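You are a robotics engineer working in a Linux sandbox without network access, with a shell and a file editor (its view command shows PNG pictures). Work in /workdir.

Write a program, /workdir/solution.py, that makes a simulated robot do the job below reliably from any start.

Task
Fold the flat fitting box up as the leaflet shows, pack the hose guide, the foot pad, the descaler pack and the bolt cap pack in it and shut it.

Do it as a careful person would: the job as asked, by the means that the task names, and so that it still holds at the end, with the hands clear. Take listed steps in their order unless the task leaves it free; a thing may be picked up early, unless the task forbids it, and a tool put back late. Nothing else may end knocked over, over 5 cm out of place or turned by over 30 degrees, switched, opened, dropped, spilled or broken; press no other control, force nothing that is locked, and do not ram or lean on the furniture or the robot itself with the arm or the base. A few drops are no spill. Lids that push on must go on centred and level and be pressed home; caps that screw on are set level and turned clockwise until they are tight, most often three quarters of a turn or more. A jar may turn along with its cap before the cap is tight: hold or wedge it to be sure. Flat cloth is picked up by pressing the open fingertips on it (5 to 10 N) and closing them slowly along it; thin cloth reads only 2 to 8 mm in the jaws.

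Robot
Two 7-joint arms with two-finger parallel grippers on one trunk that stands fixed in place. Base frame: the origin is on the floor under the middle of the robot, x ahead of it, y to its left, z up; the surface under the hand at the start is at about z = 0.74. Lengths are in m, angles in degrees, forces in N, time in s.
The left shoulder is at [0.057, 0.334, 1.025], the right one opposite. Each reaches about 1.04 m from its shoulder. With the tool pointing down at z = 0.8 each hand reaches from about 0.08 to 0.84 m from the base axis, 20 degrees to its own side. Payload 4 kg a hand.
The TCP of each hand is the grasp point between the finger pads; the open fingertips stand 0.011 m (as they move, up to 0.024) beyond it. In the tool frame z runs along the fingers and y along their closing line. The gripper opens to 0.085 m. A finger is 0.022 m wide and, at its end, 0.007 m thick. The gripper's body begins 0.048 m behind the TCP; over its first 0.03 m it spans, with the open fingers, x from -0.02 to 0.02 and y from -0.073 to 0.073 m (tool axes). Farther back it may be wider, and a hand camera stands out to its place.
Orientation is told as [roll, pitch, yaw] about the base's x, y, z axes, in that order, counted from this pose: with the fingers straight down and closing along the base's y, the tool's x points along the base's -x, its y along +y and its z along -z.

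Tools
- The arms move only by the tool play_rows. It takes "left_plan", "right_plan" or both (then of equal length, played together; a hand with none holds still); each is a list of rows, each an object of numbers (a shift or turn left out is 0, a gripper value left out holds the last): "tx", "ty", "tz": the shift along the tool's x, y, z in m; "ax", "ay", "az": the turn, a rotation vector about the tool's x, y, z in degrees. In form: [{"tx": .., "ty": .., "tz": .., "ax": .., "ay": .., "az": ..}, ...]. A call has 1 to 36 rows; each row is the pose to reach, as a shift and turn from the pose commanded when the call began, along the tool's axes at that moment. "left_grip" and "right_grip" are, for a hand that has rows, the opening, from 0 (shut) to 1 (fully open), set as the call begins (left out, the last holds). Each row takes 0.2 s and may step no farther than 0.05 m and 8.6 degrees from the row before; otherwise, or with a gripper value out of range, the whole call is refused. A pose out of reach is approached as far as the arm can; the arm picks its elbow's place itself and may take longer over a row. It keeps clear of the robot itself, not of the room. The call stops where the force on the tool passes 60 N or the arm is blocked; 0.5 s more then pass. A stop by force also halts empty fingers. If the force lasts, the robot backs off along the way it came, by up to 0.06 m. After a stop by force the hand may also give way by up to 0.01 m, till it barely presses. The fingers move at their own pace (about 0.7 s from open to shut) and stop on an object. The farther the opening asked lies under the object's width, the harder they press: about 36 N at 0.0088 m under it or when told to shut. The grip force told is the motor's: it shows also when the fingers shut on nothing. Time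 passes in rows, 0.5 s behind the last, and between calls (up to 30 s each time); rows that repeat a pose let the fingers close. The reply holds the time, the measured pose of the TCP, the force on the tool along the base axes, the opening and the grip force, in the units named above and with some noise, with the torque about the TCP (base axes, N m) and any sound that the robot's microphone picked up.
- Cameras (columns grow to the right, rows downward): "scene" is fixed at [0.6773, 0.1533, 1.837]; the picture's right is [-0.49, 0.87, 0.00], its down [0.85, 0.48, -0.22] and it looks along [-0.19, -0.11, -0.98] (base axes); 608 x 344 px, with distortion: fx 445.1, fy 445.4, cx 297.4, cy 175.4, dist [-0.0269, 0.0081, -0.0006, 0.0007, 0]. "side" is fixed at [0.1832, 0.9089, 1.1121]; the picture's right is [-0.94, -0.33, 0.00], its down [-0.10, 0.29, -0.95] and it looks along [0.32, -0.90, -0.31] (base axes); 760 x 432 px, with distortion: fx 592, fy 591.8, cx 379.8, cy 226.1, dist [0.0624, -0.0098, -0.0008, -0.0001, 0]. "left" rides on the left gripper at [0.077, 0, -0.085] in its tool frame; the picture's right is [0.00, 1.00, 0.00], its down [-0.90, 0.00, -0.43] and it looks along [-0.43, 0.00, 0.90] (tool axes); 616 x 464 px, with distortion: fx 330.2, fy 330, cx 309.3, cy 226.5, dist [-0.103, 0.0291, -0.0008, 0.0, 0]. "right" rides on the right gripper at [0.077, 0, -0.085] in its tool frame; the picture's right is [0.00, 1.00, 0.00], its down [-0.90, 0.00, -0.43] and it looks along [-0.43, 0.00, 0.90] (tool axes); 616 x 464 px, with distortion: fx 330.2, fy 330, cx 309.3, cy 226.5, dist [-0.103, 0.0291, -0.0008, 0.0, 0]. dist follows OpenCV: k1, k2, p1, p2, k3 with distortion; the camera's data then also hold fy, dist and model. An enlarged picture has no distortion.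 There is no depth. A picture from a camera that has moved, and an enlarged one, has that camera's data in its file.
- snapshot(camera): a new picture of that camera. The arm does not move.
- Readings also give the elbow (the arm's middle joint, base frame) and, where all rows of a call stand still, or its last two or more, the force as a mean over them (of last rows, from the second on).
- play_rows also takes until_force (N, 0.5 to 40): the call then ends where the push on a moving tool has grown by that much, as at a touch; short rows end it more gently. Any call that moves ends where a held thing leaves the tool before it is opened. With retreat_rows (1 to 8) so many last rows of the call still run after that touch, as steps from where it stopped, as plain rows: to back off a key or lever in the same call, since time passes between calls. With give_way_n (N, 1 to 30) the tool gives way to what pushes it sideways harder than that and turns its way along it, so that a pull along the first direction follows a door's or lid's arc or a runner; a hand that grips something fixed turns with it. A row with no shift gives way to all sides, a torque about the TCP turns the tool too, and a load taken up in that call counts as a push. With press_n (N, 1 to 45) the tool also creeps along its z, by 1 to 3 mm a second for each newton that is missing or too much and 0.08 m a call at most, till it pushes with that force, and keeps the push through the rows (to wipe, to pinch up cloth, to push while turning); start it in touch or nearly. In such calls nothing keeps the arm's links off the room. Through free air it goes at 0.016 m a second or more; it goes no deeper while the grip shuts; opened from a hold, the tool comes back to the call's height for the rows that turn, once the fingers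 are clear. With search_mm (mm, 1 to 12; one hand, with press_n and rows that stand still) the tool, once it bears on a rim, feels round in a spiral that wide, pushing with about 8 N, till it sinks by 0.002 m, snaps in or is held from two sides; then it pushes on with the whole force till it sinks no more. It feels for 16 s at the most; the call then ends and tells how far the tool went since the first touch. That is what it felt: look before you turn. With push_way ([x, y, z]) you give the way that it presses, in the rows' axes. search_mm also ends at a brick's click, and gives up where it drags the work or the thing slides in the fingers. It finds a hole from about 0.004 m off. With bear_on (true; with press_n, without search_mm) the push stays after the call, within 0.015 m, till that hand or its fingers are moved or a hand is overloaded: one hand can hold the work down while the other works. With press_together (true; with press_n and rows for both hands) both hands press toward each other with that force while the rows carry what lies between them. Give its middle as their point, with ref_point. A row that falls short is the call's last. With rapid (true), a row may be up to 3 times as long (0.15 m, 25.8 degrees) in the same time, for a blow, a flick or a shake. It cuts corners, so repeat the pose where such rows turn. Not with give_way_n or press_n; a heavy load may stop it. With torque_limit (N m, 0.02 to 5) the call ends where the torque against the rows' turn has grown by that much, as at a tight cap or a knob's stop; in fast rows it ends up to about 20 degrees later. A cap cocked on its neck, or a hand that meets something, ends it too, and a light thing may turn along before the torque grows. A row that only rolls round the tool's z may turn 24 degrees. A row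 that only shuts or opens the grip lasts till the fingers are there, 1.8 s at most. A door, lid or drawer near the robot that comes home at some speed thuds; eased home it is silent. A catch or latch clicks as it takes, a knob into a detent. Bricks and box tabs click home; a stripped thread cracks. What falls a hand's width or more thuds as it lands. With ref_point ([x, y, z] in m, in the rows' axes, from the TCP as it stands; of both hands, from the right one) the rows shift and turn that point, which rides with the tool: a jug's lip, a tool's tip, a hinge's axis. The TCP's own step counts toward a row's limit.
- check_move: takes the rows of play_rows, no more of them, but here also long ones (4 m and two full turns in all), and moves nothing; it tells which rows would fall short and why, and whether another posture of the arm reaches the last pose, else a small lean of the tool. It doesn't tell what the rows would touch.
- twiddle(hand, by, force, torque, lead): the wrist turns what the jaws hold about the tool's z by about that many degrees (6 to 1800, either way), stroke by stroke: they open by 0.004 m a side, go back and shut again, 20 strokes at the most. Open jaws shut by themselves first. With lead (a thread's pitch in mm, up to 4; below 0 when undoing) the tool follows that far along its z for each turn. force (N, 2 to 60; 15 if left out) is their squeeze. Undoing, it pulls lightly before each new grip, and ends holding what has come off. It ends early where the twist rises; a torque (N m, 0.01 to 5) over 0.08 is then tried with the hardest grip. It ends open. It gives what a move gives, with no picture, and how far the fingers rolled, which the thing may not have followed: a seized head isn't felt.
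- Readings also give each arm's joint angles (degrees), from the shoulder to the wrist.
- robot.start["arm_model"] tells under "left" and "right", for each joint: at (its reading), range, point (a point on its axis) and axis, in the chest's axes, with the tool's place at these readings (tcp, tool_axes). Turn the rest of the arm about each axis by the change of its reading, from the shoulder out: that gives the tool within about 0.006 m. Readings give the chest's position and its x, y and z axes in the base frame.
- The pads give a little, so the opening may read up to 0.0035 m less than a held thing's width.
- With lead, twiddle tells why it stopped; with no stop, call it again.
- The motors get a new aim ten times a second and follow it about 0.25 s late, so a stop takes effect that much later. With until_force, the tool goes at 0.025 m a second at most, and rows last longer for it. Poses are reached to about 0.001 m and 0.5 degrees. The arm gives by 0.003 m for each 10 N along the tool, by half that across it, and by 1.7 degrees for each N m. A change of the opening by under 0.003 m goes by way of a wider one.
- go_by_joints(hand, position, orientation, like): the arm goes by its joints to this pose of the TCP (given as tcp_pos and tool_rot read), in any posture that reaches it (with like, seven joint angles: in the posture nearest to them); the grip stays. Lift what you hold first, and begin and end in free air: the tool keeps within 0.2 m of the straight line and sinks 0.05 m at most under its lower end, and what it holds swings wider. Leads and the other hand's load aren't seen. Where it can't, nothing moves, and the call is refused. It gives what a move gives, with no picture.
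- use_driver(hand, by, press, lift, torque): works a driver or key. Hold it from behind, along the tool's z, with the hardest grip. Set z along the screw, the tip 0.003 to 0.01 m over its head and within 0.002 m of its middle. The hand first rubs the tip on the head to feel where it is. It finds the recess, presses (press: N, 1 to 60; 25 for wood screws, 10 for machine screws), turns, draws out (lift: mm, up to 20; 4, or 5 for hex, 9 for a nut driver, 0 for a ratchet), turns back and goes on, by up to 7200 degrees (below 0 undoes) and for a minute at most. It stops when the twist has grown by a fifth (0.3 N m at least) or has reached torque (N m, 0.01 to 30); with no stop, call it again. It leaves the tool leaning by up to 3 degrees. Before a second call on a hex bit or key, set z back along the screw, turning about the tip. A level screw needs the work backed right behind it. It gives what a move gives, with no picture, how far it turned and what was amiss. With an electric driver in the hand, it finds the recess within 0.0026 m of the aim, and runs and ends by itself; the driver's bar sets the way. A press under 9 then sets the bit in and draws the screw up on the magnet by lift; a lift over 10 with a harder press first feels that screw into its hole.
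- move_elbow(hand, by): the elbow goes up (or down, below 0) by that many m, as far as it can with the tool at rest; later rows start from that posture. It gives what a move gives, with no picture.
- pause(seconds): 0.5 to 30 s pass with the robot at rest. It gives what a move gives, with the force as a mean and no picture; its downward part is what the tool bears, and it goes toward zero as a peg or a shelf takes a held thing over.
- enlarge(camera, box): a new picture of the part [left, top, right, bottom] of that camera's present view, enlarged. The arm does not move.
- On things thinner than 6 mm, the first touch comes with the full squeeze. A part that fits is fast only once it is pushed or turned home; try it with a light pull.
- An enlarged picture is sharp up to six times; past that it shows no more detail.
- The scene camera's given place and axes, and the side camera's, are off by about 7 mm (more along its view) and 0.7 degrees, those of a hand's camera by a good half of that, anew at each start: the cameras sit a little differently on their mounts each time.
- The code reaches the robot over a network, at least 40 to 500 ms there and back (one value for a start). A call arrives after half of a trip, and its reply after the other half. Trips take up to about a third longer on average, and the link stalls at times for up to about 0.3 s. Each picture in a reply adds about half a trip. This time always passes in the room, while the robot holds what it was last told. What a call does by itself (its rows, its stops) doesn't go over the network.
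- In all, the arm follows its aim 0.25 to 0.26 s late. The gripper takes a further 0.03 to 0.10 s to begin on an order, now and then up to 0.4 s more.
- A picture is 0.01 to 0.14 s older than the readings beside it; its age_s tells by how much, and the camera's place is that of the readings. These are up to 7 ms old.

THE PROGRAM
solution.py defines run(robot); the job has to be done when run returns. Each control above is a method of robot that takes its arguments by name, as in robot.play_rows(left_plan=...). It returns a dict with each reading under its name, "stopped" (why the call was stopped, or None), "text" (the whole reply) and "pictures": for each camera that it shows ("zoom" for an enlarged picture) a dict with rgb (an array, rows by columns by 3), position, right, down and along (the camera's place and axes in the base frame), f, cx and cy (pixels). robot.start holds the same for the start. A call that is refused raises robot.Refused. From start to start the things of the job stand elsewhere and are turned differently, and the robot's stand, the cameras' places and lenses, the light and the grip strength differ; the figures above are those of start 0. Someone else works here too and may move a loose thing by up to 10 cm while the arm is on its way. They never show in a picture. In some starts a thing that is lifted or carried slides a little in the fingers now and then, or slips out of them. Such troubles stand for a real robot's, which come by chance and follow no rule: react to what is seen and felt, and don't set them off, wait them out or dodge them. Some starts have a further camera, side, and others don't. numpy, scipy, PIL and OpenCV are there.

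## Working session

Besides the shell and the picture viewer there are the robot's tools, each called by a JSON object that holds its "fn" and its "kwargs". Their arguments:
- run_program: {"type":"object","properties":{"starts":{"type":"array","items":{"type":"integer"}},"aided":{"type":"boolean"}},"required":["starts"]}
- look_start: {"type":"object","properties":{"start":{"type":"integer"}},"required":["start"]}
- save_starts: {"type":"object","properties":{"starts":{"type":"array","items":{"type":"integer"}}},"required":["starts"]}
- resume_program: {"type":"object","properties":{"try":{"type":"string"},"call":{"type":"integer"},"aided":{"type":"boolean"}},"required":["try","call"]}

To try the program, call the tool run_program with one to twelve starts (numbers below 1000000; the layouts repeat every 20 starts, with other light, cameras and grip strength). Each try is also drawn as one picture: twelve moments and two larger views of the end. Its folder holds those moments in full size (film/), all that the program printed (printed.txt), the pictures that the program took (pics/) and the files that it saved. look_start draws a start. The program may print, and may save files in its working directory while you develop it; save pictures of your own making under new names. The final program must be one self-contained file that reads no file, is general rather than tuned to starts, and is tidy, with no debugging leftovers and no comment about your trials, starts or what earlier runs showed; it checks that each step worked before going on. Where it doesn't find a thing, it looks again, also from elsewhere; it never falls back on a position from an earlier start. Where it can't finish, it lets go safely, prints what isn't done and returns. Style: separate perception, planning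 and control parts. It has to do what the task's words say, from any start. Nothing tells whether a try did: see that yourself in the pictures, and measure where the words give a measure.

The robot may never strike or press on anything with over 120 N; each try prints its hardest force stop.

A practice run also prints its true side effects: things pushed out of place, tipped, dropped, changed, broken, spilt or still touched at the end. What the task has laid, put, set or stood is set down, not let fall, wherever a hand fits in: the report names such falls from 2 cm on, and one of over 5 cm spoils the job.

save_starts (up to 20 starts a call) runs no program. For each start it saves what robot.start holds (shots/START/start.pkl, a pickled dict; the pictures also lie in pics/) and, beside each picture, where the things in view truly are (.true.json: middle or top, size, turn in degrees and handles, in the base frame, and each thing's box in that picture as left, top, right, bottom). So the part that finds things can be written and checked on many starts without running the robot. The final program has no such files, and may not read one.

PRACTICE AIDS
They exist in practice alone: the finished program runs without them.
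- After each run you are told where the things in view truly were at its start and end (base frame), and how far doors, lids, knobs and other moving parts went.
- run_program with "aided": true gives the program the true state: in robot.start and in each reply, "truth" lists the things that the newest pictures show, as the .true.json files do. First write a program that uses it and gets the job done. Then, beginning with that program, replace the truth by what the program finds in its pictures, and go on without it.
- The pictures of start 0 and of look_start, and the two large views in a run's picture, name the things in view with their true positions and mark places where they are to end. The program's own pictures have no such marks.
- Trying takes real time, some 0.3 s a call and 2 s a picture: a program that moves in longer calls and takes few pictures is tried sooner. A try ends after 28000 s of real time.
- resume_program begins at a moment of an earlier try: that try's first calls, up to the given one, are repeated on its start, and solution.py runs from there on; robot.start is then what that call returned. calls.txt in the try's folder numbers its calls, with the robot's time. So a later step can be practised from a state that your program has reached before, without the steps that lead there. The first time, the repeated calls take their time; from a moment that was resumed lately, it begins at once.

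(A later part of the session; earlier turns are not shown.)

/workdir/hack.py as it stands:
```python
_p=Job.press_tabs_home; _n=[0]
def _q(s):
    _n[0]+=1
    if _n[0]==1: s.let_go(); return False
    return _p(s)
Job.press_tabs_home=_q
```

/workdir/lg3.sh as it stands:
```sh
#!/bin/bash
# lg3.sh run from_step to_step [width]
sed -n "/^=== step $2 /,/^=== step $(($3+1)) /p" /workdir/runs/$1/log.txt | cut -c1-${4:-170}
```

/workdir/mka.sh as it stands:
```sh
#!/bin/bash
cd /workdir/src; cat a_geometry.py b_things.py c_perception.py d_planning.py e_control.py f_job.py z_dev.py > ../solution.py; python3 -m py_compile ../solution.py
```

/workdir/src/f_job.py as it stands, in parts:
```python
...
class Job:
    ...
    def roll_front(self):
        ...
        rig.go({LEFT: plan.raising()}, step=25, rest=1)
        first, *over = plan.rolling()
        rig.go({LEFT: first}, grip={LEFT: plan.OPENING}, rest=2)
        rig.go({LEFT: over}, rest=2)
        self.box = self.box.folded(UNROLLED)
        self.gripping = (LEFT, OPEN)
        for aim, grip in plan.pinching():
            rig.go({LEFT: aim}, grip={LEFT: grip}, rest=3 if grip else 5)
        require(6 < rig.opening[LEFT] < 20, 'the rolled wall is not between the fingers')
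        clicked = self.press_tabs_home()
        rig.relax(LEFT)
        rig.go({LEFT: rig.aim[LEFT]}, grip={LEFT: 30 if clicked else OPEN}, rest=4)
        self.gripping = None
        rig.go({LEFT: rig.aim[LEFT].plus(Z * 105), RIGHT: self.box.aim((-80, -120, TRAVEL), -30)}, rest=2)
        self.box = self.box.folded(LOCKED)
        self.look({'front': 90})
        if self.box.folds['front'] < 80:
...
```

```bash
cd /workdir; cut -c1-170 runs/044_start38/log.txt | grep -vE "hold:|view_from"
```

```text
=== step 7 roll the front wall after call 125
126 219s roll_front:1317 | l [-1. 197.8 125.7] F[-0.1 -0.7 0.2] w0
127 220s lift_edge:1230 | l [-0.6 196.8 76.4] F[0.2 0.1 -0.2] w85
128 222s lift_edge:1231 | l [-1.1 197.7 4.5] F[0.4 -1.9 3.7] w86
129 224s lift_edge:1232 | l [-1. 197.6 4.4] F[-0.1 -2.1 2.9] w86
130 226s lift_edge:1234 | l [-1.6 201.3 4.5] F[-0. -0.3 0. ] w85
131 228s lift_edge:1235 | l [-1.4 201. 0.1] F[0.4 -0. 2.3] w85
132 231s lift_edge:1236 | l [-1.7 191.6 -0.1] F[-0.3 13.1 4.9] w86
133 233s lift_edge:1237 | l [-1.7 154.8 49.4] F[-0.5 5.5 8.7] w86
134 235s lift_edge:1238 | l [-0.7 201.8 75.3] F[-0.2 0.4 0. ] w85
  LOOK 0 lift_edge:1239 [438.9 63.2 749.4] 3.9 ag 1.00 inner=31 | err [-0.1 1.2 0.4] -0.1 tilt 0 inner=29
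138 239s roll_front:1321 | l [53.4 222.4 64.3] F[0.3 0.2 0.1] w0
139 240s roll_front:1322 | l [50.6 189. 10. ] F[0.4 0.3 -0.9] w0
140 243s roll_front:1323 | l [52.3 96.9 96.5] F[-1.3 2. -0.1] w0
141 244s roll_front:1325 | l [52.8 78.6 96.6] F[0.2 1.7 1. ] w46
142 247s roll_front:1326 | l [53.3 46.9 41.5] F[-0.9 -3.4 3.7] w47
143 248s roll_front:1330 | l [53.2 70.4 30.6] F[-2.3 -6.9 5.5] w36
144 250s roll_front:1330 | l [53.8 72.3 26.5] F[0. -6.2 0.9] w24
145 251s roll_front:1330 | l [53.7 73. 26.1] F[-0.5 -6.3 3.3] w20
146 253s roll_front:1330 | l [53.6 74.4 26.3] F[2.1 -5.5 0.4] w18
147 254s rise:1204 | r [-1.5 -33.6 24.3] F[-0.2 -0.2 0.4] w0
148 256s rise:1205 | r [-1.4 -34.3 125.3] F[0.7 0.2 -0.6] w0
149 257s roll_front:1333 | l [53.9 79.5 26.2] F[-0.3 -0.2 1. ] w15
150 260s roll_front:1334 | l [53.2 78.5 26.3] F[-0. -0. 0.4] w85
151 262s roll_front:1336 | l [52.4 79.8 131.4] F[0.1 0.1 0.2] w85 | r [-78.2 -121.6 124.1] F[-0.1 -0.3 0.1] w0
  LOOK 1 roll_front:1338 [438.5 65.9 749.4] 3.9 ag 0.96 front=47 | err [-0.5 0.9 0.4] -0.1 tilt 0 front=52 ridge=16 inner=78
PRINT Trouble in "roll the front wall": the front wall sprang open
155 266s withdraw:1218 | l [52.6 77.1 131.4] F[0. 0.2 -0.1] w85
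156 268s withdraw:1220 | l [53.7 78.7 221.6] F[-0.6 -0.1 0.6] w85
157 269s withdraw:1218 | r [-78.5 -123.5 123.8] F[-0.3 -0. 0.5] w0
158 271s withdraw:1220 | r [-79.6 -124.4 214. ] F[-0.2 -0.2 0.6] w0
  LOOK 2 look_afresh:1145 [438.9 65.4 749.4] 4.1 ag 1.00 front=53 inner=83 ridge=13 | err [-0.1 0.4 0.4] 0.1 tilt 0 front=52 ridge=16 inner=78
173 296s roll_front:1321 | l [51. 121.5 134.8] F[0. 0. 0.] w0
174 298s roll_front:1322 | l [52.8 89.3 78.1] F[0.7 0.5 -0.1] w0
175 299s roll_front:1323 | l [52.9 68.5 65.2] F[-0.5 0.1 0.4] w0
176 300s roll_front:1325 | l [52.5 70. 64.8] F[0. 0. 2.] w46
177 302s roll_front:1326 | l [55. 53.9 48. ] F[0.8 7.2 17.2] w50
178 304s roll_front:1330 | l [55. 85.4 43.6] F[-4.5 16.9 34. ] w41
179 305s roll_front:1330 | l [55.2 90.7 43.5] F[-5.8 23.3 40.8] w30
180 307s roll_front:1330 | l [55.2 90.8 43.3] F[-5.7 23.4 41.5] w29
181 309s roll_front:1330 | l [55.4 90.6 43.2] F[-3.8 21.1 39. ] w29
PRINT Trouble in "roll the front wall": the rolled wall is not between the fingers
     >> stopped in row 1 (left hand): the force on the tool changed by as much as was asked; the commanded pose now lies on the row's line
182 310s withdraw:1213 | l [55.8 89.1 47.6] F[-1.8 -1.3 10.1] w22
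183 313s withdraw:1214 | l [55.8 89.1 49.2] F[-0. -0.2 0.3] w85 SHORT 13 3
184 314s withdraw:1218 | l [55.8 89.1 49.2] F[0. 0.1 0.1] w85
185 316s withdraw:1220 | l [55.7 87.8 159.8] F[-0.4 0.4 0. ] w85
186 318s withdraw:1218 | r [0.4 -35.5 7.9] F[-0. -0.1 -0.1] w0
187 320s withdraw:1220 | r [-1.7 -88.7 132.1] F[-0.3 -0. 0.5] w0
  LOOK 5 look_afresh:1145 [440.5 64.7 749.4] 3.8 ag 1.00 front=40 inner=76 ridge=15 | err [0.5 0.7 0.4] -0.2 tilt 0 front=37 ridge=16 inner=78 ffe=81
202 347s roll_front:1321 | l [53.5 142.7 132.6] F[-0.2 0.1 -0.3] w0
203 349s roll_front:1322 | l [50.5 109. 76.5] F[0.1 -0. 0.4] w0
204 350s roll_front:1323 | l [52.6 83.8 70. ] F[0.3 -0.3 0.5] w0
205 352s roll_front:1325 | l [54.6 85.7 66.3] F[0.1 0. 0.5] w46
206 354s roll_front:1326 | l [50.2 43.2 43.5] F[0. -6.9 4. ] w48
207 356s roll_front:1330 | l [50.6 70.9 29.9] F[0.8 -3.6 0.6] w35
208 357s roll_front:1330 | l [50.5 72.7 26.5] F[0.5 -3.6 0.7] w23
209 359s roll_front:1330 | l [50.6 74.2 26.3] F[0.4 -3.5 1.4] w17
210 361s roll_front:1330 | l [50.4 75.8 26.1] F[1.2 -3.6 0.2] w14
211 363s press_tabs_home:1348 | l [51.7 78. 21.2] F[-2.6 2.1 15.9] w9
212 365s rise:1204 | r [2. -36.2 22.5] F[0.3 0.1 0.6] w0
213 366s rise:1205 | r [0.1 -36.7 127.2] F[-0.4 -0.5 0.5] w0
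214 368s press_tabs_home:1352 | r [-52.9 74.7 71.6] F[-0.1 0.2 -0.6] w0
215 370s press_tabs_home:1355 | r [-53.6 75.8 60. ] F[-3.1 -3.4 14.4] w0
     >> heard: click, click
216 372s press_tabs_home:1355 | r [-52.9 74. 56.7] F[-3.7 -8.5 22.1] w0
217 374s press_tabs_home:1355 | r [-52.5 74.4 54.5] F[-6.6 -12.4 33.1] w0
218 375s press_tabs_home:1355 | r [-52.2 75.6 54.4] F[-8.3 -15.3 43.6] w0
219 377s rise:1204 | r [-52.4 75.7 73.4] F[0. -0.2 0.2] w0
220 379s rise:1205 | r [-52.6 75.2 125.6] F[0.2 0.3 -0.2] w0
221 381s roll_front:1333 | l [51.9 77.9 20. ] F[-0.1 0.1 0.3] w9
222 383s roll_front:1334 | l [51.9 77.9 20. ] F[-0. -0.2 -0. ] w30
223 385s roll_front:1336 | l [52.1 77.8 125.6] F[-0.1 -0.2 0.4] w30 | r [-80.9 -119.6 122.4] F[-0. -0.7 -0.1] w0
  LOOK 8 roll_front:1338 [439.5 65.8 749.4] 3.4 ag 1.00 front=89 | err [-0.5 0.8 0.4] 0.4 tilt 0 front=90 inner=86
```

```bash
cd /workdir; rm -f hack.py resume.txt; sed -i "s/require(6 < rig.opening\[LEFT\] < 20, /require(6 < rig.opening[LEFT] < 24, /" src/f_job.py; grep -n "rolled wall is not" src/f_job.py; ./mka.sh
```

```text
276:        require(6 < rig.opening[LEFT] < 24, 'the rolled wall is not between the fingers')
```

{"fn": "run_program", "kwargs": {"starts": [102,108,105,119], "aided": true}}

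```text
start 102: the program ran to its end; ended at 584 s after 351 calls; force stops 0; side effects: none; picture: runs/045_start102/film.png
truly, at the start (base frame, m): flat fitting box middle [0.592, 0.107, 0.75], turned 176.0 degrees; hose guide middle [0.739, 0.303, 0.757], turned 72.0 degrees; flat fitting box inside top [0.592, 0.105, 0.752], turned 176.0 degrees; foot pad middle [0.462, 0.362, 0.757], turned -34.0 degrees; descaler pack middle [0.683, -0.327, 0.757], turned 63.0 degrees; bolt cap pack middle [0.438, -0.365, 0.757], turned 135.0 degrees; flat fitting box lid flap middle [0.571, -0.202, 0.75], turned to 0.0 degrees (shut 90.0, open 0.0); flat fitting box right lid wing middle [0.473, -0.1, 0.75], turned to 0.0 degrees (shut 90.0, open 0.0); flat fitting box lid middle [0.578, -0.104, 0.75], turned to 0.0 degrees (shut 90.0, open 0.0); flat fitting box left lid wing middle [0.682, -0.114, 0.75], turned to 0.0 degrees (shut 90.0, open 0.0); flat fitting box back wall middle [0.585, -0.001, 0.75], turned to -0.0 degrees (shut 90.0, open 0.0); flat fitting box right back ear middle [0.47, 0.007, 0.75], turned to 0.0 degrees (shut 90.0, open 0.0); flat fitting box right front ear middle [0.484, 0.222, 0.75], turned to -0.0 degrees (shut 90.0, open 0.0); flat fitting box inner wall middle [0.603, 0.274, 0.75], turned to -0.0 degrees (shut 90.0, open 0.0); flat fitting box wall top middle [0.601, 0.245, 0.75], turned to -0.0 degrees (shut 90.0, open 0.0); flat fitting box front wall middle [0.599, 0.215, 0.75], turned to -0.0 degrees (shut 90.0, open 0.0)
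truly, at the end (base frame, m): flat fitting box middle [0.599, 0.114, 0.75], turned 177.0 degrees; hose guide middle [0.631, 0.141, 0.76], turned -3.0 degrees; flat fitting box inside top [0.599, 0.113, 0.752], turned 177.0 degrees; foot pad middle [0.63, 0.079, 0.76], turned -49.0 degrees; descaler pack middle [0.562, 0.083, 0.76], turned 87.0 degrees; bolt cap pack middle [0.561, 0.149, 0.76], turned 87.0 degrees; flat fitting box wall top middle [0.603, 0.193, 0.803], turned to 92.5 degrees (shut 90.0, open 0.0); flat fitting box front wall middle [0.603, 0.196, 0.777], turned to 89.5 degrees (shut 90.0, open 0.0); flat fitting box back wall middle [0.595, 0.032, 0.777], turned to 87.6 degrees (shut 90.0, open 0.0); flat fitting box lid flap middle [0.603, 0.184, 0.782], turned to 87.3 degrees (shut 90.0, open 0.0); flat fitting box inner wall middle [0.603, 0.189, 0.777], turned to 86.8 degrees (shut 90.0, open 0.0); flat fitting box left front ear middle [0.663, 0.19, 0.777], turned to 89.6 degrees (shut 90.0, open 0.0); flat fitting box right front ear middle [0.544, 0.196, 0.777], turned to 89.6 degrees (shut 90.0, open 0.0); flat fitting box left back ear middle [0.655, 0.033, 0.777], turned to 89.5 degrees (shut 90.0, open 0.0); flat fitting box right back ear middle [0.536, 0.039, 0.777], turned to 89.5 degrees (shut 90.0, open 0.0); flat fitting box lid middle [0.599, 0.107, 0.804], turned to 92.3 degrees (shut 90.0, open 0.0)
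truly, parts that move: flat fitting box lid flap turns from 90 (shut) to 0 (open) degrees: 0 at the start, 0 to 102.7 on the way, 87.3 at the end; flat fitting box right lid wing turns from 90 (shut) to 0 (open) degrees: 0 at the start, 0 to 153.7 on the way, 88.1 at the end; flat fitting box lid turns from 90 (shut) to 0 (open) degrees: 0 at the start, -0.3 to 92.3 on the way, 92.3 at the end; flat fitting box left lid wing turns from 90 (shut) to 0 (open) degrees: 0 at the start, 0 to 155.9 on the way, 88.6 at the end; flat fitting box back wall turns from 90 (shut) to 0 (open) degrees: -0 at the start, -0.2 to 90.6 on the way, 87.6 at the end; flat fitting box right back ear turns from 90 (shut) to 0 (open) degrees: 0 at the start, -77.4 to 163.2 on the way, 89.5 at the end; flat fitting box right front ear turns from 90 (shut) to 0 (open) degrees: -0 at the start, -77.4 to 146.7 on the way, 89.6 at the end; flat fitting box inner wall turns from 90 (shut) to 0 (open) degrees: -0 at the start, -0 to 138 on the way, 86.8 at the end
DONE

start 108: the program ran to its end; ended at 761 s after 441 calls; force stops 0; side effects: none; picture: runs/045_start108/film.png
truly, at the start (base frame, m): flat fitting box middle [0.489, -0.052, 0.75], turned -177.0 degrees; hose guide middle [0.595, 0.26, 0.757], turned 126.0 degrees; flat fitting box inside top [0.489, -0.054, 0.752], turned -177.0 degrees; foot pad middle [0.329, 0.188, 0.757], turned -58.0 degrees; descaler pack middle [0.662, -0.463, 0.757], turned -21.0 degrees; bolt cap pack middle [0.459, -0.496, 0.757], turned -37.0 degrees; flat fitting box lid flap middle [0.505, -0.362, 0.75], turned to 0.0 degrees (shut 90.0, open 0.0); flat fitting box lid middle [0.5, -0.263, 0.75], turned to 0.0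 degrees (shut 90.0, open 0.0); flat fitting box left lid wing middle [0.605, -0.261, 0.75], turned to 0.0 degrees (shut 90.0, open 0.0); flat fitting box right lid wing middle [0.395, -0.272, 0.75], turned to 0.0 degrees (shut 90.0, open 0.0); flat fitting box wall top middle [0.482, 0.086, 0.75], turned to -0.0 degrees (shut 90.0, open 0.0); flat fitting box inner wall middle [0.48, 0.115, 0.75], turned to -0.0 degrees (shut 90.0, open 0.0); flat fitting box front wall middle [0.483, 0.056, 0.75], turned to -0.0 degrees (shut 90.0, open 0.0); flat fitting box right front ear middle [0.368, 0.049, 0.75], turned to -0.0 degrees (shut 90.0, open 0.0); flat fitting box back wall middle [0.494, -0.16, 0.75], turned to -0.0 degrees (shut 90.0, open 0.0); flat fitting box left front ear middle [0.599, 0.061, 0.75], turned to -0.0 degrees (shut 90.0, open 0.0)
truly, at the end (base frame, m): flat fitting box middle [0.501, -0.053, 0.75], turned -176.0 degrees; hose guide middle [0.525, -0.019, 0.76], turned -177.0 degrees; flat fitting box inside top [0.501, -0.054, 0.752], turned -176.0 degrees; foot pad middle [0.535, -0.078, 0.76], turned -73.0 degrees; descaler pack middle [0.468, -0.091, 0.76], turned -85.0 degrees; bolt cap pack middle [0.369, -0.272, 0.757], turned -11.0 degrees; flat fitting box lid flap middle [0.519, -0.29, 0.902], turned to 59.2 degrees (shut 90.0, open 0.0); flat fitting box lid middle [0.514, -0.235, 0.831], turned to 4.7 degrees (shut 90.0, open 0.0); flat fitting box wall top middle [0.495, 0.026, 0.804], turned to 90.3 degrees (shut 90.0, open 0.0); flat fitting box right lid wing middle [0.429, -0.231, 0.849], turned to 89.0 degrees (shut 90.0, open 0.0); flat fitting box left lid wing middle [0.598, -0.218, 0.849], turned to 89.3 degrees (shut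 90.0, open 0.0); flat fitting box front wall middle [0.494, 0.029, 0.777], turned to 89.5 degrees (shut 90.0, open 0.0); flat fitting box inner wall middle [0.495, 0.022, 0.777], turned to 88.9 degrees (shut 90.0, open 0.0); flat fitting box left front ear middle [0.554, 0.03, 0.777], turned to 89.6 degrees (shut 90.0, open 0.0); flat fitting box right front ear middle [0.435, 0.021, 0.777], turned to 89.6 degrees (shut 90.0, open 0.0); flat fitting box left side middle [0.589, -0.046, 0.777], turned to 90.7 degrees (shut 90.0, open 0.0)
truly, parts that move: flat fitting box lid flap turns from 90 (shut) to 0 (open) degrees: 0 at the start, 0 to 103.8 on the way, 59.2 at the end; flat fitting box lid turns from 90 (shut) to 0 (open) degrees: 0 at the start, -0.4 to 17.3 on the way, 4.7 at the end; flat fitting box left lid wing turns from 90 (shut) to 0 (open) degrees: 0 at the start, 0 to 154.3 on the way, 89.3 at the end; flat fitting box right lid wing turns from 90 (shut) to 0 (open) degrees: 0 at the start, 0 to 153.5 on the way, 89 at the end; flat fitting box wall top turns from 90 (shut) to 0 (open) degrees: -0 at the start, -0 to 91.6 on the way, 90.3 at the end; flat fitting box inner wall turns from 90 (shut) to 0 (open) degrees: -0 at the start, -0 to 139.2 on the way, 88.9 at the end; flat fitting box front wall turns from 90 (shut) to 0 (open) degrees: -0 at the start, -0.1 to 90.6 on the way, 89.5 at the end; flat fitting box right front ear turns from 90 (shut) to 0 (open) degrees: -0 at the start, -77.6 to 147.2 on the way, 89.6 at the end
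Trouble in "roll the front wall": the rolled wall is not between the fingers
Trouble in "fold the far wing": the hand does not bear on the box
Trouble in "pack the descaler pack": a move was stopped: stopped in row 3 (right hand): the held thing left the tool; the commanded pose is now the measured one
Trouble in "pack the bolt cap pack": a move was stopped: stopped in row 16 (right hand): the held thing left the tool; the commanded pose is now the measured one
Trouble in "pack the bolt cap pack": the bolt cap pack is not to be seen
Trouble in "pack the bolt cap pack": the bolt cap pack is not to be seen
Trouble in "pack the bolt cap pack": the bolt cap pack is not to be seen
NOT DONE pack the bolt cap pack

start 105: the program ran to its end; ended at 727 s after 404 calls; force stops 0; side effects: none; picture: runs/045_start105/film.png
truly, at the start (base frame, m): flat fitting box middle [0.511, 0.103, 0.75], turned 174.0 degrees; hose guide middle [0.508, 0.345, 0.757], turned -85.0 degrees; flat fitting box inside top [0.51, 0.101, 0.752], turned 174.0 degrees; foot pad middle [0.414, 0.414, 0.757], turned -35.0 degrees; descaler pack middle [0.502, -0.377, 0.757], turned 120.0 degrees; bolt cap pack middle [0.614, -0.33, 0.757], turned 35.0 degrees; flat fitting box lid middle [0.488, -0.107, 0.75], turned to 0.0 degrees (shut 90.0, open 0.0); flat fitting box lid flap middle [0.477, -0.205, 0.75], turned to 0.0 degrees (shut 90.0, open 0.0); flat fitting box left lid wing middle [0.592, -0.122, 0.75], turned to 0.0 degrees (shut 90.0, open 0.0); flat fitting box back wall middle [0.499, -0.005, 0.75], turned to -0.0 degrees (shut 90.0, open 0.0); flat fitting box right lid wing middle [0.383, -0.099, 0.75], turned to 0.0 degrees (shut 90.0, open 0.0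); flat fitting box left back ear middle [0.614, -0.017, 0.75], turned to 0.0 degrees (shut 90.0, open 0.0); flat fitting box right front ear middle [0.407, 0.222, 0.75], turned to -0.0 degrees (shut 90.0, open 0.0); fitting box kit board middle [0.593, 0.025, 0.744], turned -96.0 degrees; flat fitting box right side middle [0.396, 0.115, 0.75], turned to -0.0 degrees (shut 90.0, open 0.0); leaflet middle [0.762, 0.006, 0.882], turned -96.0 degrees
truly, at the end (base frame, m): flat fitting box middle [0.518, 0.11, 0.75], turned 176.0 degrees; hose guide middle [0.549, 0.137, 0.76], turned -4.0 degrees; flat fitting box inside top [0.518, 0.108, 0.752], turned 176.0 degrees; foot pad middle [0.543, 0.076, 0.76], turned -49.0 degrees; descaler pack middle [0.479, 0.078, 0.76], turned 86.0 degrees; bolt cap pack middle [0.482, 0.148, 0.76], turned 85.0 degrees; flat fitting box wall top middle [0.524, 0.188, 0.803], turned to 93.2 degrees (shut 90.0, open 0.0); flat fitting box back wall middle [0.511, 0.027, 0.777], turned to 87.6 degrees (shut 90.0, open 0.0); flat fitting box front wall middle [0.524, 0.191, 0.777], turned to 89.5 degrees (shut 90.0, open 0.0); flat fitting box lid flap middle [0.523, 0.18, 0.78], turned to 87.0 degrees (shut 90.0, open 0.0); flat fitting box inner wall middle [0.524, 0.184, 0.777], turned to 86.1 degrees (shut 90.0, open 0.0); flat fitting box left front ear middle [0.583, 0.183, 0.777], turned to 89.6 degrees (shut 90.0, open 0.0); flat fitting box right back ear middle [0.452, 0.036, 0.777], turned to 89.5 degrees (shut 90.0, open 0.0); flat fitting box right front ear middle [0.465, 0.193, 0.777], turned to 89.6 degrees (shut 90.0, open 0.0); flat fitting box left back ear middle [0.571, 0.027, 0.777], turned to 89.5 degrees (shut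 90.0, open 0.0); flat fitting box lid middle [0.517, 0.103, 0.803], turned to 92.7 degrees (shut 90.0, open 0.0)
truly, parts that move: flat fitting box lid turns from 90 (shut) to 0 (open) degrees: 0 at the start, -0.4 to 92.7 on the way, 92.7 at the end; flat fitting box lid flap turns from 90 (shut) to 0 (open) degrees: 0 at the start, 0 to 105.2 on the way, 87 at the end; flat fitting box left lid wing turns from 90 (shut) to 0 (open) degrees: 0 at the start, 0 to 155.1 on the way, 88.4 at the end; flat fitting box back wall turns from 90 (shut) to 0 (open) degrees: -0 at the start, -0.2 to 90.5 on the way, 87.6 at the end; flat fitting box right lid wing turns from 90 (shut) to 0 (open) degrees: 0 at the start, 0 to 152.4 on the way, 88.2 at the end; flat fitting box left back ear turns from 90 (shut) to 0 (open) degrees: 0 at the start, -77.9 to 159.6 on the way, 89.5 at the end; flat fitting box right front ear turns from 90 (shut) to 0 (open) degrees: -0 at the start, -77.7 to 145.7 on the way, 89.6 at the end; flat fitting box right side turns from 90 (shut) to 0 (open) degrees: -0 at the start, -0 to 160.8 on the way, 90.1 at the end
Trouble in "roll the front wall": the rolled wall is not between the fingers
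Trouble in "pack the descaler pack": a move was stopped: stopped in row 12 (right hand): the held thing left the tool; the commanded pose is now the measured one
DONE

start 119: the program ran to its end; ended at 466 s after 237 calls; force stops 0; side effects: none; picture: runs/045_start119/film.png
truly, at the start (base frame, m): flat fitting box middle [0.463, 0.122, 0.75], turned 180.0 degrees; hose guide middle [0.553, 0.352, 0.757], turned 158.0 degrees; flat fitting box inside top [0.463, 0.12, 0.752], turned 180.0 degrees; foot pad middle [0.407, 0.432, 0.757], turned 112.0 degrees; descaler pack middle [0.58, -0.26, 0.757], turned -133.0 degrees; bolt cap pack middle [0.372, -0.268, 0.757], turned 109.0 degrees; flat fitting box inner wall middle [0.465, 0.289, 0.75], turned to -0.0 degrees (shut 90.0, open 0.0); flat fitting box wall top middle [0.464, 0.26, 0.75], turned to -0.0 degrees (shut 90.0, open 0.0); flat fitting box lid middle [0.462, -0.089, 0.75], turned to 0.0 degrees (shut 90.0, open 0.0); flat fitting box back wall middle [0.463, 0.014, 0.75], turned to -0.0 degrees (shut 90.0, open 0.0); flat fitting box front wall middle [0.464, 0.23, 0.75], turned to -0.0 degrees (shut 90.0, open 0.0); flat fitting box left front ear middle [0.58, 0.229, 0.75], turned to -0.0 degrees (shut 90.0, open 0.0); flat fitting box right lid wing middle [0.357, -0.092, 0.75], turned to 0.0 degrees (shut 90.0, open 0.0); flat fitting box left lid wing middle [0.567, -0.093, 0.75], turned to 0.0 degrees (shut 90.0, open 0.0); flat fitting box lid flap middle [0.461, -0.188, 0.75], turned to 0.0 degrees (shut 90.0, open 0.0); flat fitting box right back ear middle [0.347, 0.015, 0.75], turned to 0.0 degrees (shut 90.0, open 0.0)
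truly, at the end (base frame, m): flat fitting box middle [0.466, 0.125, 0.75], turned -178.0 degrees; hose guide middle [0.553, 0.352, 0.757], turned 158.0 degrees; flat fitting box inside top [0.466, 0.123, 0.752], turned -178.0 degrees; foot pad middle [0.407, 0.432, 0.757], turned 112.0 degrees; descaler pack middle [0.58, -0.26, 0.757], turned -133.0 degrees; bolt cap pack middle [0.373, -0.268, 0.757], turned 109.0 degrees; flat fitting box right back ear middle [0.409, 0.046, 0.777], turned to 92.2 degrees (shut 90.0, open 0.0); flat fitting box left back ear middle [0.528, 0.05, 0.777], turned to 93.9 degrees (shut 90.0, open 0.0); flat fitting box back wall middle [0.469, 0.017, 0.751], turned to 0.2 degrees (shut 90.0, open 0.0); flat fitting box left front ear middle [0.524, 0.206, 0.777], turned to 86.5 degrees (shut 90.0, open 0.0); flat fitting box inner wall middle [0.463, 0.253, 0.793], turned to 91.7 degrees (shut 90.0, open 0.0); flat fitting box right side middle [0.377, 0.122, 0.777], turned to 90.1 degrees (shut 90.0, open 0.0); fitting box kit board middle [0.553, 0.053, 0.744], turned -90.0 degrees; flat fitting box left side middle [0.555, 0.127, 0.777], turned to 89.6 degrees (shut 90.0, open 0.0); flat fitting box wall top middle [0.463, 0.26, 0.768], turned to 3.1 degrees (shut 90.0, open 0.0); flat fitting box lid middle [0.472, -0.086, 0.751], turned to -0.3 degrees (shut 90.0, open 0.0)
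truly, parts that move: flat fitting box inner wall turns from 90 (shut) to 0 (open) degrees: -0 at the start, -0 to 153.2 on the way, 91.7 at the end; flat fitting box wall top turns from 90 (shut) to 0 (open) degrees: -0 at the start, -0 to 11.2 on the way, 3.1 at the end; flat fitting box lid turns from 90 (shut) to 0 (open) degrees: 0 at the start, -0.4 to 0 on the way, -0.3 at the end; flat fitting box back wall turns from 90 (shut) to 0 (open) degrees: -0 at the start, -0 to 0.3 on the way, 0.2 at the end; flat fitting box front wall turns from 90 (shut) to 0 (open) degrees: -0 at the start, -0.2 to 51.5 on the way, 17.6 at the end; flat fitting box left front ear turns from 90 (shut) to 0 (open) degrees: -0 at the start, -78.2 to 150.5 on the way, 86.5 at the end; flat fitting box right lid wing turns from 90 (shut) to 0 (open) degrees: 0 at the start, 0 to 0 on the way, 0 at the end; flat fitting box left lid wing turns from 90 (shut) to 0 (open) degrees: 0 at the start, 0 to 0 on the way, 0 at the end
Trouble in "roll the front wall": the rolled wall is not between the fingers
Trouble in "roll the front wall": the rolled wall is not between the fingers
Trouble in "roll the front wall": the rolled wall is not between the fingers
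Trouble in "roll the front wall": the rolled wall is not between the fingers
NOT DONE roll the front wall
```

```bash
cd /workdir; for r in 045_start119 045_start108 045_start105 045_start102; do echo "## $r"; ./lg3.sh $r 7 7 160 | grep -E "LOOK.*(lift_edge|afresh)|roll_front|lift_edge|>>|PRINT" | head -22; done
```

```text
## 045_start119
126 256s roll_front:1317 | l [-0.7 197.9 124.5] F[-0.2 1.1 1.2] w0
127 258s lift_edge:1230 | l [0.1 197.4 74.2] F[-0.1 -0.1 -0.6] w85
128 260s lift_edge:1231 | l [-0.9 197.9 3.9] F[-0.7 0.1 -0.1] w85
129 262s lift_edge:1232 | l [-0.3 197.9 -0.1] F[1. -0.2 1.8] w85
130 265s lift_edge:1236 | l [-0.7 190.5 -0.2] F[-0.9 11.9 3.1] w86
131 267s lift_edge:1237 | l [-0.8 152.5 49.1] F[-1.6 5.3 10.5] w86
132 270s lift_edge:1238 | l [-1.3 199.1 74.8] F[-0.1 -0. 0.6] w85
  LOOK 20 lift_edge:1239 [463.7 123.3 749.6] 1.0 ag 0.99 inner=33 | err [0.7 1.3 0.6] 0.0 tilt 0 inner=31
136 274s roll_front:1321 | l [53. 223.3 66.5] F[0.3 0. 0.2] w0
137 275s roll_front:1322 | l [52.5 188.8 11.7] F[-0.9 -0.5 0.4] w0
138 278s roll_front:1323 | l [52.4 93.3 96.8] F[-0.4 -0.7 0.5] w0
139 279s roll_front:1325 | l [52.5 75.4 95.2] F[0. 0.3 -0.2] w46
140 282s roll_front:1326 | l [52.2 49.4 39.9] F[0.2 -0.2 -0.1] w46
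141 283s roll_front:1330 | l [52.3 74.6 27.8] F[-0.1 -0. -0. ] w34
142 285s roll_front:1330 | l [52.9 75.9 25.3] F[-0.1 -0.1 0.1] w22
143 286s roll_front:1330 | l [52.2 76.9 24.2] F[0. -0.3 0. ] w12
144 288s roll_front:1330 | l [52.2 77.8 24.3] F[-0.3 -0.9 -0. ] w3
PRINT Trouble in "roll the front wall": the rolled wall is not between the fingers
     >> stopped in row 1 (left hand): the force on the tool changed by as much as was asked; the commanded pose now lies on the row's line
  LOOK 21 look_afresh:1145 [463.6 122.7 749.6] 1.0 ag 1.00 front=3 inner=21 ridge=11 | err [0.6 -0.3 0.6] -0.0 tilt 0 front=1 ridge=1 inner=31
165 328s roll_front:1321 | l [52.3 221.3 71.2] F[-0. 0. -0.1] w0
166 330s roll_front:1322 | l [51.4 187.6 15.8] F[1. -0.3 0.1] w0
## 045_start108
126 251s roll_front:1317 | l [-0.4 198.2 124.5] F[-0.2 -0.5 -0.4] w0
127 253s lift_edge:1230 | l [-0.5 199. 74.7] F[-0.1 -0.1 -0.6] w85
128 254s lift_edge:1231 | l [0.1 197. 3.5] F[-0.2 -0.1 -0.2] w85
129 256s lift_edge:1232 | l [0.5 196.4 0.1] F[0. -0.9 4.1] w85
130 259s lift_edge:1236 | l [0.9 190.3 0.2] F[-1.4 11.3 5.3] w86
131 262s lift_edge:1237 | l [0.6 150.9 49.9] F[0.6 4.3 8.1] w86
132 264s lift_edge:1238 | l [0.1 198. 76.9] F[-0.2 0.2 0.6] w85
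  LOOK 20 lift_edge:1239 [488.5 -51.5 749.3] 5.0 ag 0.98 inner=32 | err [0.5 0.5 0.3] -0.0 tilt 0 inner=32
136 268s roll_front:1321 | l [52.1 222.2 64.3] F[0.1 0.4 0.1] w0
137 270s roll_front:1322 | l [52. 188. 9.2] F[0. 0. 0.1] w0
138 272s roll_front:1323 | l [51.4 94.7 96.6] F[0.8 0.6 -0.1] w0
139 274s roll_front:1325 | l [51.6 76.2 95.5] F[0. 0.1 -0.3] w46
140 276s roll_front:1326 | l [52. 48. 38.8] F[-0. -0. -0.1] w46
141 278s roll_front:1330 | l [52.7 75.2 28.3] F[0. 0.1 0. ] w34
142 279s roll_front:1330 | l [52.3 76.5 25. ] F[-0. -0.2 0.2] w22
143 281s roll_front:1330 | l [51.2 77.9 24. ] F[-0.1 0.2 -0.1] w12
144 283s roll_front:1330 | l [51.6 77.9 24.1] F[0.1 -2.1 -0. ] w3
PRINT Trouble in "roll the front wall": the rolled wall is not between the fingers
     >> stopped in row 1 (left hand): the force on the tool changed by as much as was asked; the commanded pose now lies on the row's line
  LOOK 21 look_afresh:1145 [487.6 -51.1 749.3] 4.8 ag 1.00 front=6 inner=19 ridge=13 | err [-0.4 0.9 0.3] -0.2 tilt 0 front=5 ridge=0 inner=31
165 322s roll_front:1321 | l [51.9 220.1 77.4] F[-0.1 -0.1 0. ] w0
166 323s roll_front:1322 | l [51.8 187. 21.6] F[-0.3 -0.2 -0.9] w0
## 045_start105
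127 247s roll_front:1317 | l [-0.2 199.2 123.6] F[-0.4 -0.9 0. ] w0
128 248s lift_edge:1230 | l [-2.1 200.4 74.3] F[0.2 -0.3 -0.2] w85
129 250s lift_edge:1231 | l [0.6 197.3 4. ] F[-0.2 0.3 0.4] w85
130 252s lift_edge:1232 | l [1.1 197.2 0.4] F[-0.2 0.3 3.1] w85
131 255s lift_edge:1236 | l [1.2 191.7 0.3] F[-0.7 12.5 4.8] w86
132 257s lift_edge:1237 | l [1.2 153.2 49.7] F[-2.4 4.7 8.4] w86
133 260s lift_edge:1238 | l [2.1 196.8 77. ] F[-0.1 -0.1 0.6] w85
  LOOK 20 lift_edge:1239 [510.2 106.7 749.1] -4.7 ag 1.00 inner=32 | err [-0.8 0.7 0.1] 0.3 tilt 0 inner=31
137 264s roll_front:1321 | l [50.9 223.3 66.7] F[0.3 0.3 0.2] w0
138 266s roll_front:1322 | l [52.7 188.9 6.6] F[-0. 0.5 0.8] w0
139 268s roll_front:1323 | l [51.4 93.9 97.2] F[-0.2 0.5 -0.1] w0
140 269s roll_front:1325 | l [51.2 77.9 94.4] F[-0.2 0.2 -0.2] w46
141 273s roll_front:1326 | l [53.1 49.4 39.6] F[0. 0.3 -0. ] w46
142 274s roll_front:1330 | l [52.8 74.9 28.5] F[0.1 -0.1 -0.5] w34
143 276s roll_front:1330 | l [52.8 76.6 25.9] F[0.2 -0.1 -0.1] w22
144 277s roll_front:1330 | l [51.7 77.3 25. ] F[0.1 -0.3 -0. ] w12
145 279s roll_front:1330 | l [52. 78.1 25.3] F[-0.3 -0.6 0.1] w3
PRINT Trouble in "roll the front wall": the rolled wall is not between the fingers
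     >> stopped in row 1 (left hand): the force on the tool changed by as much as was asked; the commanded pose now lies on the row's line
  LOOK 21 look_afresh:1145 [511.3 107.3 749.1] -4.5 ag 1.00 front=3 inner=16 ridge=13 | err [0.3 0.3 0.1] 0.5 tilt 0 front=1 ridge=1 inner=30
166 318s roll_front:1321 | l [50.2 223. 69.2] F[-0. 0.1 -0.1] w0
167 320s roll_front:1322 | l [53.3 188.7 13.6] F[-0.8 -0.4 0.4] w0
## 045_start102
127 231s roll_front:1317 | l [0.3 199. 123.8] F[0.9 -0.5 -0.7] w0
128 233s lift_edge:1230 | l [-0.4 199.1 76. ] F[0. 0. -0.6] w85
129 234s lift_edge:1231 | l [-0.8 196.8 1.3] F[0.8 0. -0.3] w85
130 236s lift_edge:1232 | l [-0.5 196.8 0.4] F[-0.4 -0.6 2.8] w85
131 239s lift_edge:1236 | l [-0.4 191.1 0.3] F[0.7 13.2 3.6] w86
132 241s lift_edge:1237 | l [-2.2 146.9 43.9] F[-0.8 4. 6.8] w86
133 244s lift_edge:1238 | l [0.5 197.3 74.1] F[0. 0.1 0.1] w85
  LOOK 20 lift_edge:1239 [594.3 111. 749.3] -2.2 ag 0.99 inner=34 | err [0.3 1. 0.3] -0.2 tilt 0 inner=32
137 247s roll_front:1321 | l [51.8 219.7 68. ] F[0.2 0.4 0.4] w0
138 249s roll_front:1322 | l [50.6 189.6 12.7] F[0.7 0.1 0.3] w0
139 251s roll_front:1323 | l [51.8 94.1 94.4] F[-0.2 1.8 1.3] w0
140 252s roll_front:1325 | l [52.1 75.3 94.3] F[-0.4 1.8 0.7] w46
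141 255s roll_front:1326 | l [53.4 45.4 41.1] F[2.5 -2.4 3.6] w46
142 256s roll_front:1330 | l [52.9 71.3 27.4] F[2.1 -2.4 2.6] w35
143 258s roll_front:1330 | l [52.1 71. 24.5] F[0.3 -4.2 3.7] w23
144 260s roll_front:1330 | l [51.9 73.9 24. ] F[-0.4 -3.4 5. ] w17
145 261s roll_front:1330 | l [52.2 76.9 24.1] F[-0.4 -1.6 3.9] w12
     >> heard: click, click
156 281s roll_front:1333 | l [56.2 78.2 19. ] F[-0.4 -0.2 0.8] w10
157 283s roll_front:1334 | l [56.3 78.2 19.1] F[-0. 0.2 0.1] w30
158 285s roll_front:1336 | l [57.2 75. 123.9] F[-0.3 -0.2 0.3] w30 | r [-78. -123.1 123.7] F[-0.3 -0.7 0.3] w0
  LOOK 21 roll_front:1338 [597.6 112.4 749.3] -2.9 ag 1.00 front=89 | err [0.6 0.4 0.3] 0.1 tilt 0 front=90
```

```bash
cd /workdir; for r in 045_start119 045_start108 045_start105; do echo "## $r"; ./lg3.sh $r 7 7 160 | grep -E "LOOK.*(afresh|roll_front)|roll_front|>>|PRINT|press_tabs" | tail -n +13 | grep -v "force on the tool changed" | sed 's/roll_front/rf/; s/press_tabs_home/pth/'; done
```

```text
## 045_start119
  LOOK 21 look_afresh:1145 [463.6 122.7 749.6] 1.0 ag 1.00 front=3 inner=21 ridge=11 | err [0.6 -0.3 0.6] -0.0 tilt 0 front=1 ridge=1 inner=31
165 328s rf:1321 | l [52.3 221.3 71.2] F[-0. 0. -0.1] w0
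166 330s rf:1322 | l [51.4 187.6 15.8] F[1. -0.3 0.1] w0
167 332s rf:1323 | l [51.4 95.9 97. ] F[-1. 1.7 0.2] w0
168 334s rf:1325 | l [51.5 77.6 95.9] F[0.2 1.7 1. ] w46
169 336s rf:1326 | l [51.5 49.4 41. ] F[0.8 1.4 2.4] w46
170 338s rf:1330 | l [51. 75.4 28.8] F[0.1 1.6 2.3] w35
171 339s rf:1330 | l [51.9 76. 25.8] F[0.1 0.6 1.7] w23
172 341s rf:1330 | l [51.6 76.9 25.4] F[-1.2 -0.1 1.8] w12
173 343s rf:1330 | l [51.9 77.9 25.4] F[1.6 0.3 0.4] w3
PRINT Trouble in "roll the front wall": the rolled wall is not between the fingers
  LOOK 24 look_afresh:1145 [464.3 123.5 749.6] 1.2 ag 0.97 front=28 inner=68 ridge=12 | err [0.3 0.5 0.6] 0.2 tilt 0 front=19 ridge=3 inner=89
194 384s rf:1321 | l [50.9 166. 126.9] F[0.3 0. -0.1] w0
195 386s rf:1322 | l [53.3 132.2 69.7] F[-0.4 0.8 0.1] w0
196 388s rf:1323 | l [52.2 104.3 72.7] F[0.4 -0.4 0.3] w0
197 389s rf:1325 | l [51.8 105.4 69.6] F[0. 0.9 0.2] w46
198 392s rf:1326 | l [52.6 49.5 39.9] F[-0.1 0. 1.3] w46
199 393s rf:1330 | l [52.4 75.6 27.7] F[1. 0.2 2. ] w34
200 395s rf:1330 | l [52.5 77. 25. ] F[-0.1 0.5 2.2] w23
201 396s rf:1330 | l [52.2 77.3 24.5] F[0.4 0.4 1.2] w12
202 398s rf:1330 | l [52.4 76.4 24.1] F[0.7 -3.9 0.3] w3
PRINT Trouble in "roll the front wall": the rolled wall is not between the fingers
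  LOOK 27 look_afresh:1145 [465.1 124.3 749.6] 1.4 ag 0.98 front=27 inner=67 ridge=15 | err [0.1 0.3 0.6] 0.4 tilt 0 front=18 ridge=3 inner=91
223 440s rf:1321 | l [51.9 166.1 125.3] F[0. -0.1 -0.2] w0
224 442s rf:1322 | l [51.8 132.3 69.3] F[-0.2 0.7 -0.6] w0
225 444s rf:1323 | l [52. 104.5 71.1] F[0.4 0.1 0.3] w0
226 445s rf:1325 | l [52.1 105.6 68. ] F[-0. 0.5 0.1] w46
227 448s rf:1326 | l [52.1 49.9 39.8] F[0.2 0.3 1.4] w46
228 449s rf:1330 | l [52.5 75.9 28.2] F[-1. 0.4 1.2] w34
229 451s rf:1330 | l [52.4 76.7 25. ] F[0.8 0.6 2. ] w22
230 452s rf:1330 | l [52.3 77.4 23.3] F[-0.7 0.3 1.5] w12
231 454s rf:1330 | l [52.9 75.9 23.5] F[1.2 -3.7 0.2] w3
PRINT Trouble in "roll the front wall": the rolled wall is not between the fingers
PRINT NOT DONE roll the front wall
## 045_start108
  LOOK 21 look_afresh:1145 [487.6 -51.1 749.3] 4.8 ag 1.00 front=6 inner=19 ridge=13 | err [-0.4 0.9 0.3] -0.2 tilt 0 front=5 ridge=0 inner=31
165 322s rf:1321 | l [51.9 220.1 77.4] F[-0.1 -0.1 0. ] w0
166 323s rf:1322 | l [51.8 187. 21.6] F[-0.3 -0.2 -0.9] w0
167 326s rf:1323 | l [51.7 95.6 98.4] F[0.6 2.2 0.9] w0
168 327s rf:1325 | l [52.7 77.8 97.3] F[-0.2 1.6 0.4] w46
169 330s rf:1326 | l [51.9 45.1 43.1] F[-0.1 -3.4 5. ] w47
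170 332s rf:1330 | l [52.2 68.9 37.3] F[-2.6 -4. 13.2] w37
     >> stopped in row 3 (left hand): the held thing left the tool; the commanded pose is now the measured one
171 333s rf:1330 | l [52.3 70.8 29.3] F[1.2 -3.3 1.9] w23
172 334s rf:1330 | l [52.2 72. 28.3] F[1.2 -5.8 2.2] w23
173 336s rf:1330 | l [52.2 73.5 28. ] F[-0.4 -5.6 3.7] w17
174 338s rf:1330 | l [52.3 76.4 28.2] F[-0.8 -3.7 4.2] w12
175 341s pth:1348 | l [52.4 77.6 26.7] F[-4.5 2.5 20.6] w9
178 347s pth:1352 | r [-53.4 73.2 69.6] F[0.3 0.2 -0.8] w0
179 349s pth:1355 | r [-52.9 73.7 60.1] F[-2.1 -3.8 14.6] w0
180 350s pth:1355 | r [-52.6 74.3 60. ] F[-3.5 -4.8 25.2] w0
181 352s pth:1355 | r [-52.4 75.1 59.9] F[-6.3 -7. 34.8] w0
182 354s pth:1355 | r [-52.2 75.7 59.7] F[-9.2 -7.9 44.9] w0
185 359s pth:1352 | r [-50.4 70.1 69.1] F[0.3 -0.3 -0.5] w0
186 361s pth:1355 | r [-50.4 70.4 55.6] F[-1.8 -3.9 14.8] w0
187 363s pth:1355 | r [-49.9 68.8 48.2] F[-5. -7.8 25. ] w0
188 365s pth:1355 | r [-49.7 69.5 47.8] F[-6.4 -10.6 34.6] w0
     >> heard: click, click
189 367s pth:1355 | r [-49.3 69.8 45.9] F[-9.6 -12.6 42.9] w0
192 371s rf:1333 | l [57.6 78.1 23.4] F[-0.3 -0.1 1. ] w10
193 373s rf:1334 | l [57.4 78. 23.4] F[0. 0. -0.1] w30
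194 375s rf:1336 | l [57.1 78.1 128.2] F[-0.4 -0.1 0.2] w30 | r [-78.4 -120.8 125.5] F[-0.1 -0.6 0.1] w0
  LOOK 24 rf:1338 [493.7 -49.9 749.3] 4.6 ag 1.00 front=89 | err [0.7 0.1 0.3] -0.4 tilt 0 front=90 ridge=84 inner=95
## 045_start105
  LOOK 21 look_afresh:1145 [511.3 107.3 749.1] -4.5 ag 1.00 front=3 inner=16 ridge=13 | err [0.3 0.3 0.1] 0.5 tilt 0 front=1 ridge=1 inner=30
166 318s rf:1321 | l [50.2 223. 69.2] F[-0. 0.1 -0.1] w0
167 320s rf:1322 | l [53.3 188.7 13.6] F[-0.8 -0.4 0.4] w0
168 323s rf:1323 | l [50.5 98.5 95.7] F[-0.2 1.7 0.6] w0
169 324s rf:1325 | l [50.9 79.5 95.8] F[-0.8 1.9 0.6] w46
170 326s rf:1326 | l [51.9 46.5 40.3] F[1.3 -2.4 3.6] w46
171 328s rf:1330 | l [51.9 71.8 27.9] F[-0.3 -3.1 2.8] w36
172 330s rf:1330 | l [52.2 71.6 25.1] F[-0.2 -5. 3.2] w23
173 332s rf:1330 | l [52.3 74.2 24.7] F[-1.1 -3.2 4.3] w18
174 334s rf:1330 | l [52. 76.9 24.8] F[-0.1 -1.4 4.3] w12
175 336s pth:1348 | l [52.3 78.5 23.2] F[-5.3 3.3 21.4] w9
178 343s pth:1352 | r [-52.6 74.8 73.6] F[-0. -0.2 -0. ] w0
179 345s pth:1355 | r [-51.9 75.5 60.2] F[-2.5 -5.4 15. ] w0
180 347s pth:1355 | r [-51.5 77.1 60.4] F[-5.2 -10.3 25.4] w0
181 349s pth:1355 | r [-51.1 77.6 60.1] F[-5.3 -11.4 34.5] w0
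     >> heard: click, click
182 351s pth:1355 | r [-50.4 76.5 56.5] F[-6.7 -16.6 43.1] w0
185 355s rf:1333 | l [53.9 78.5 21.4] F[0.1 -0.1 0.2] w10
186 357s rf:1334 | l [54.1 78.6 21.7] F[0. 0.2 -0.1] w31
187 359s rf:1336 | l [55.6 77.8 128. ] F[-0.3 0.3 0.3] w31 | r [-79.5 -118.9 122.7] F[0.3 -0.7 0.3] w0
  LOOK 24 rf:1338 [514.3 108.5 749.1] -5.0 ag 0.99 front=89 | err [0.3 -0.5 0.1] 0.0 tilt 0 front=90 ridge=81 inner=98
```

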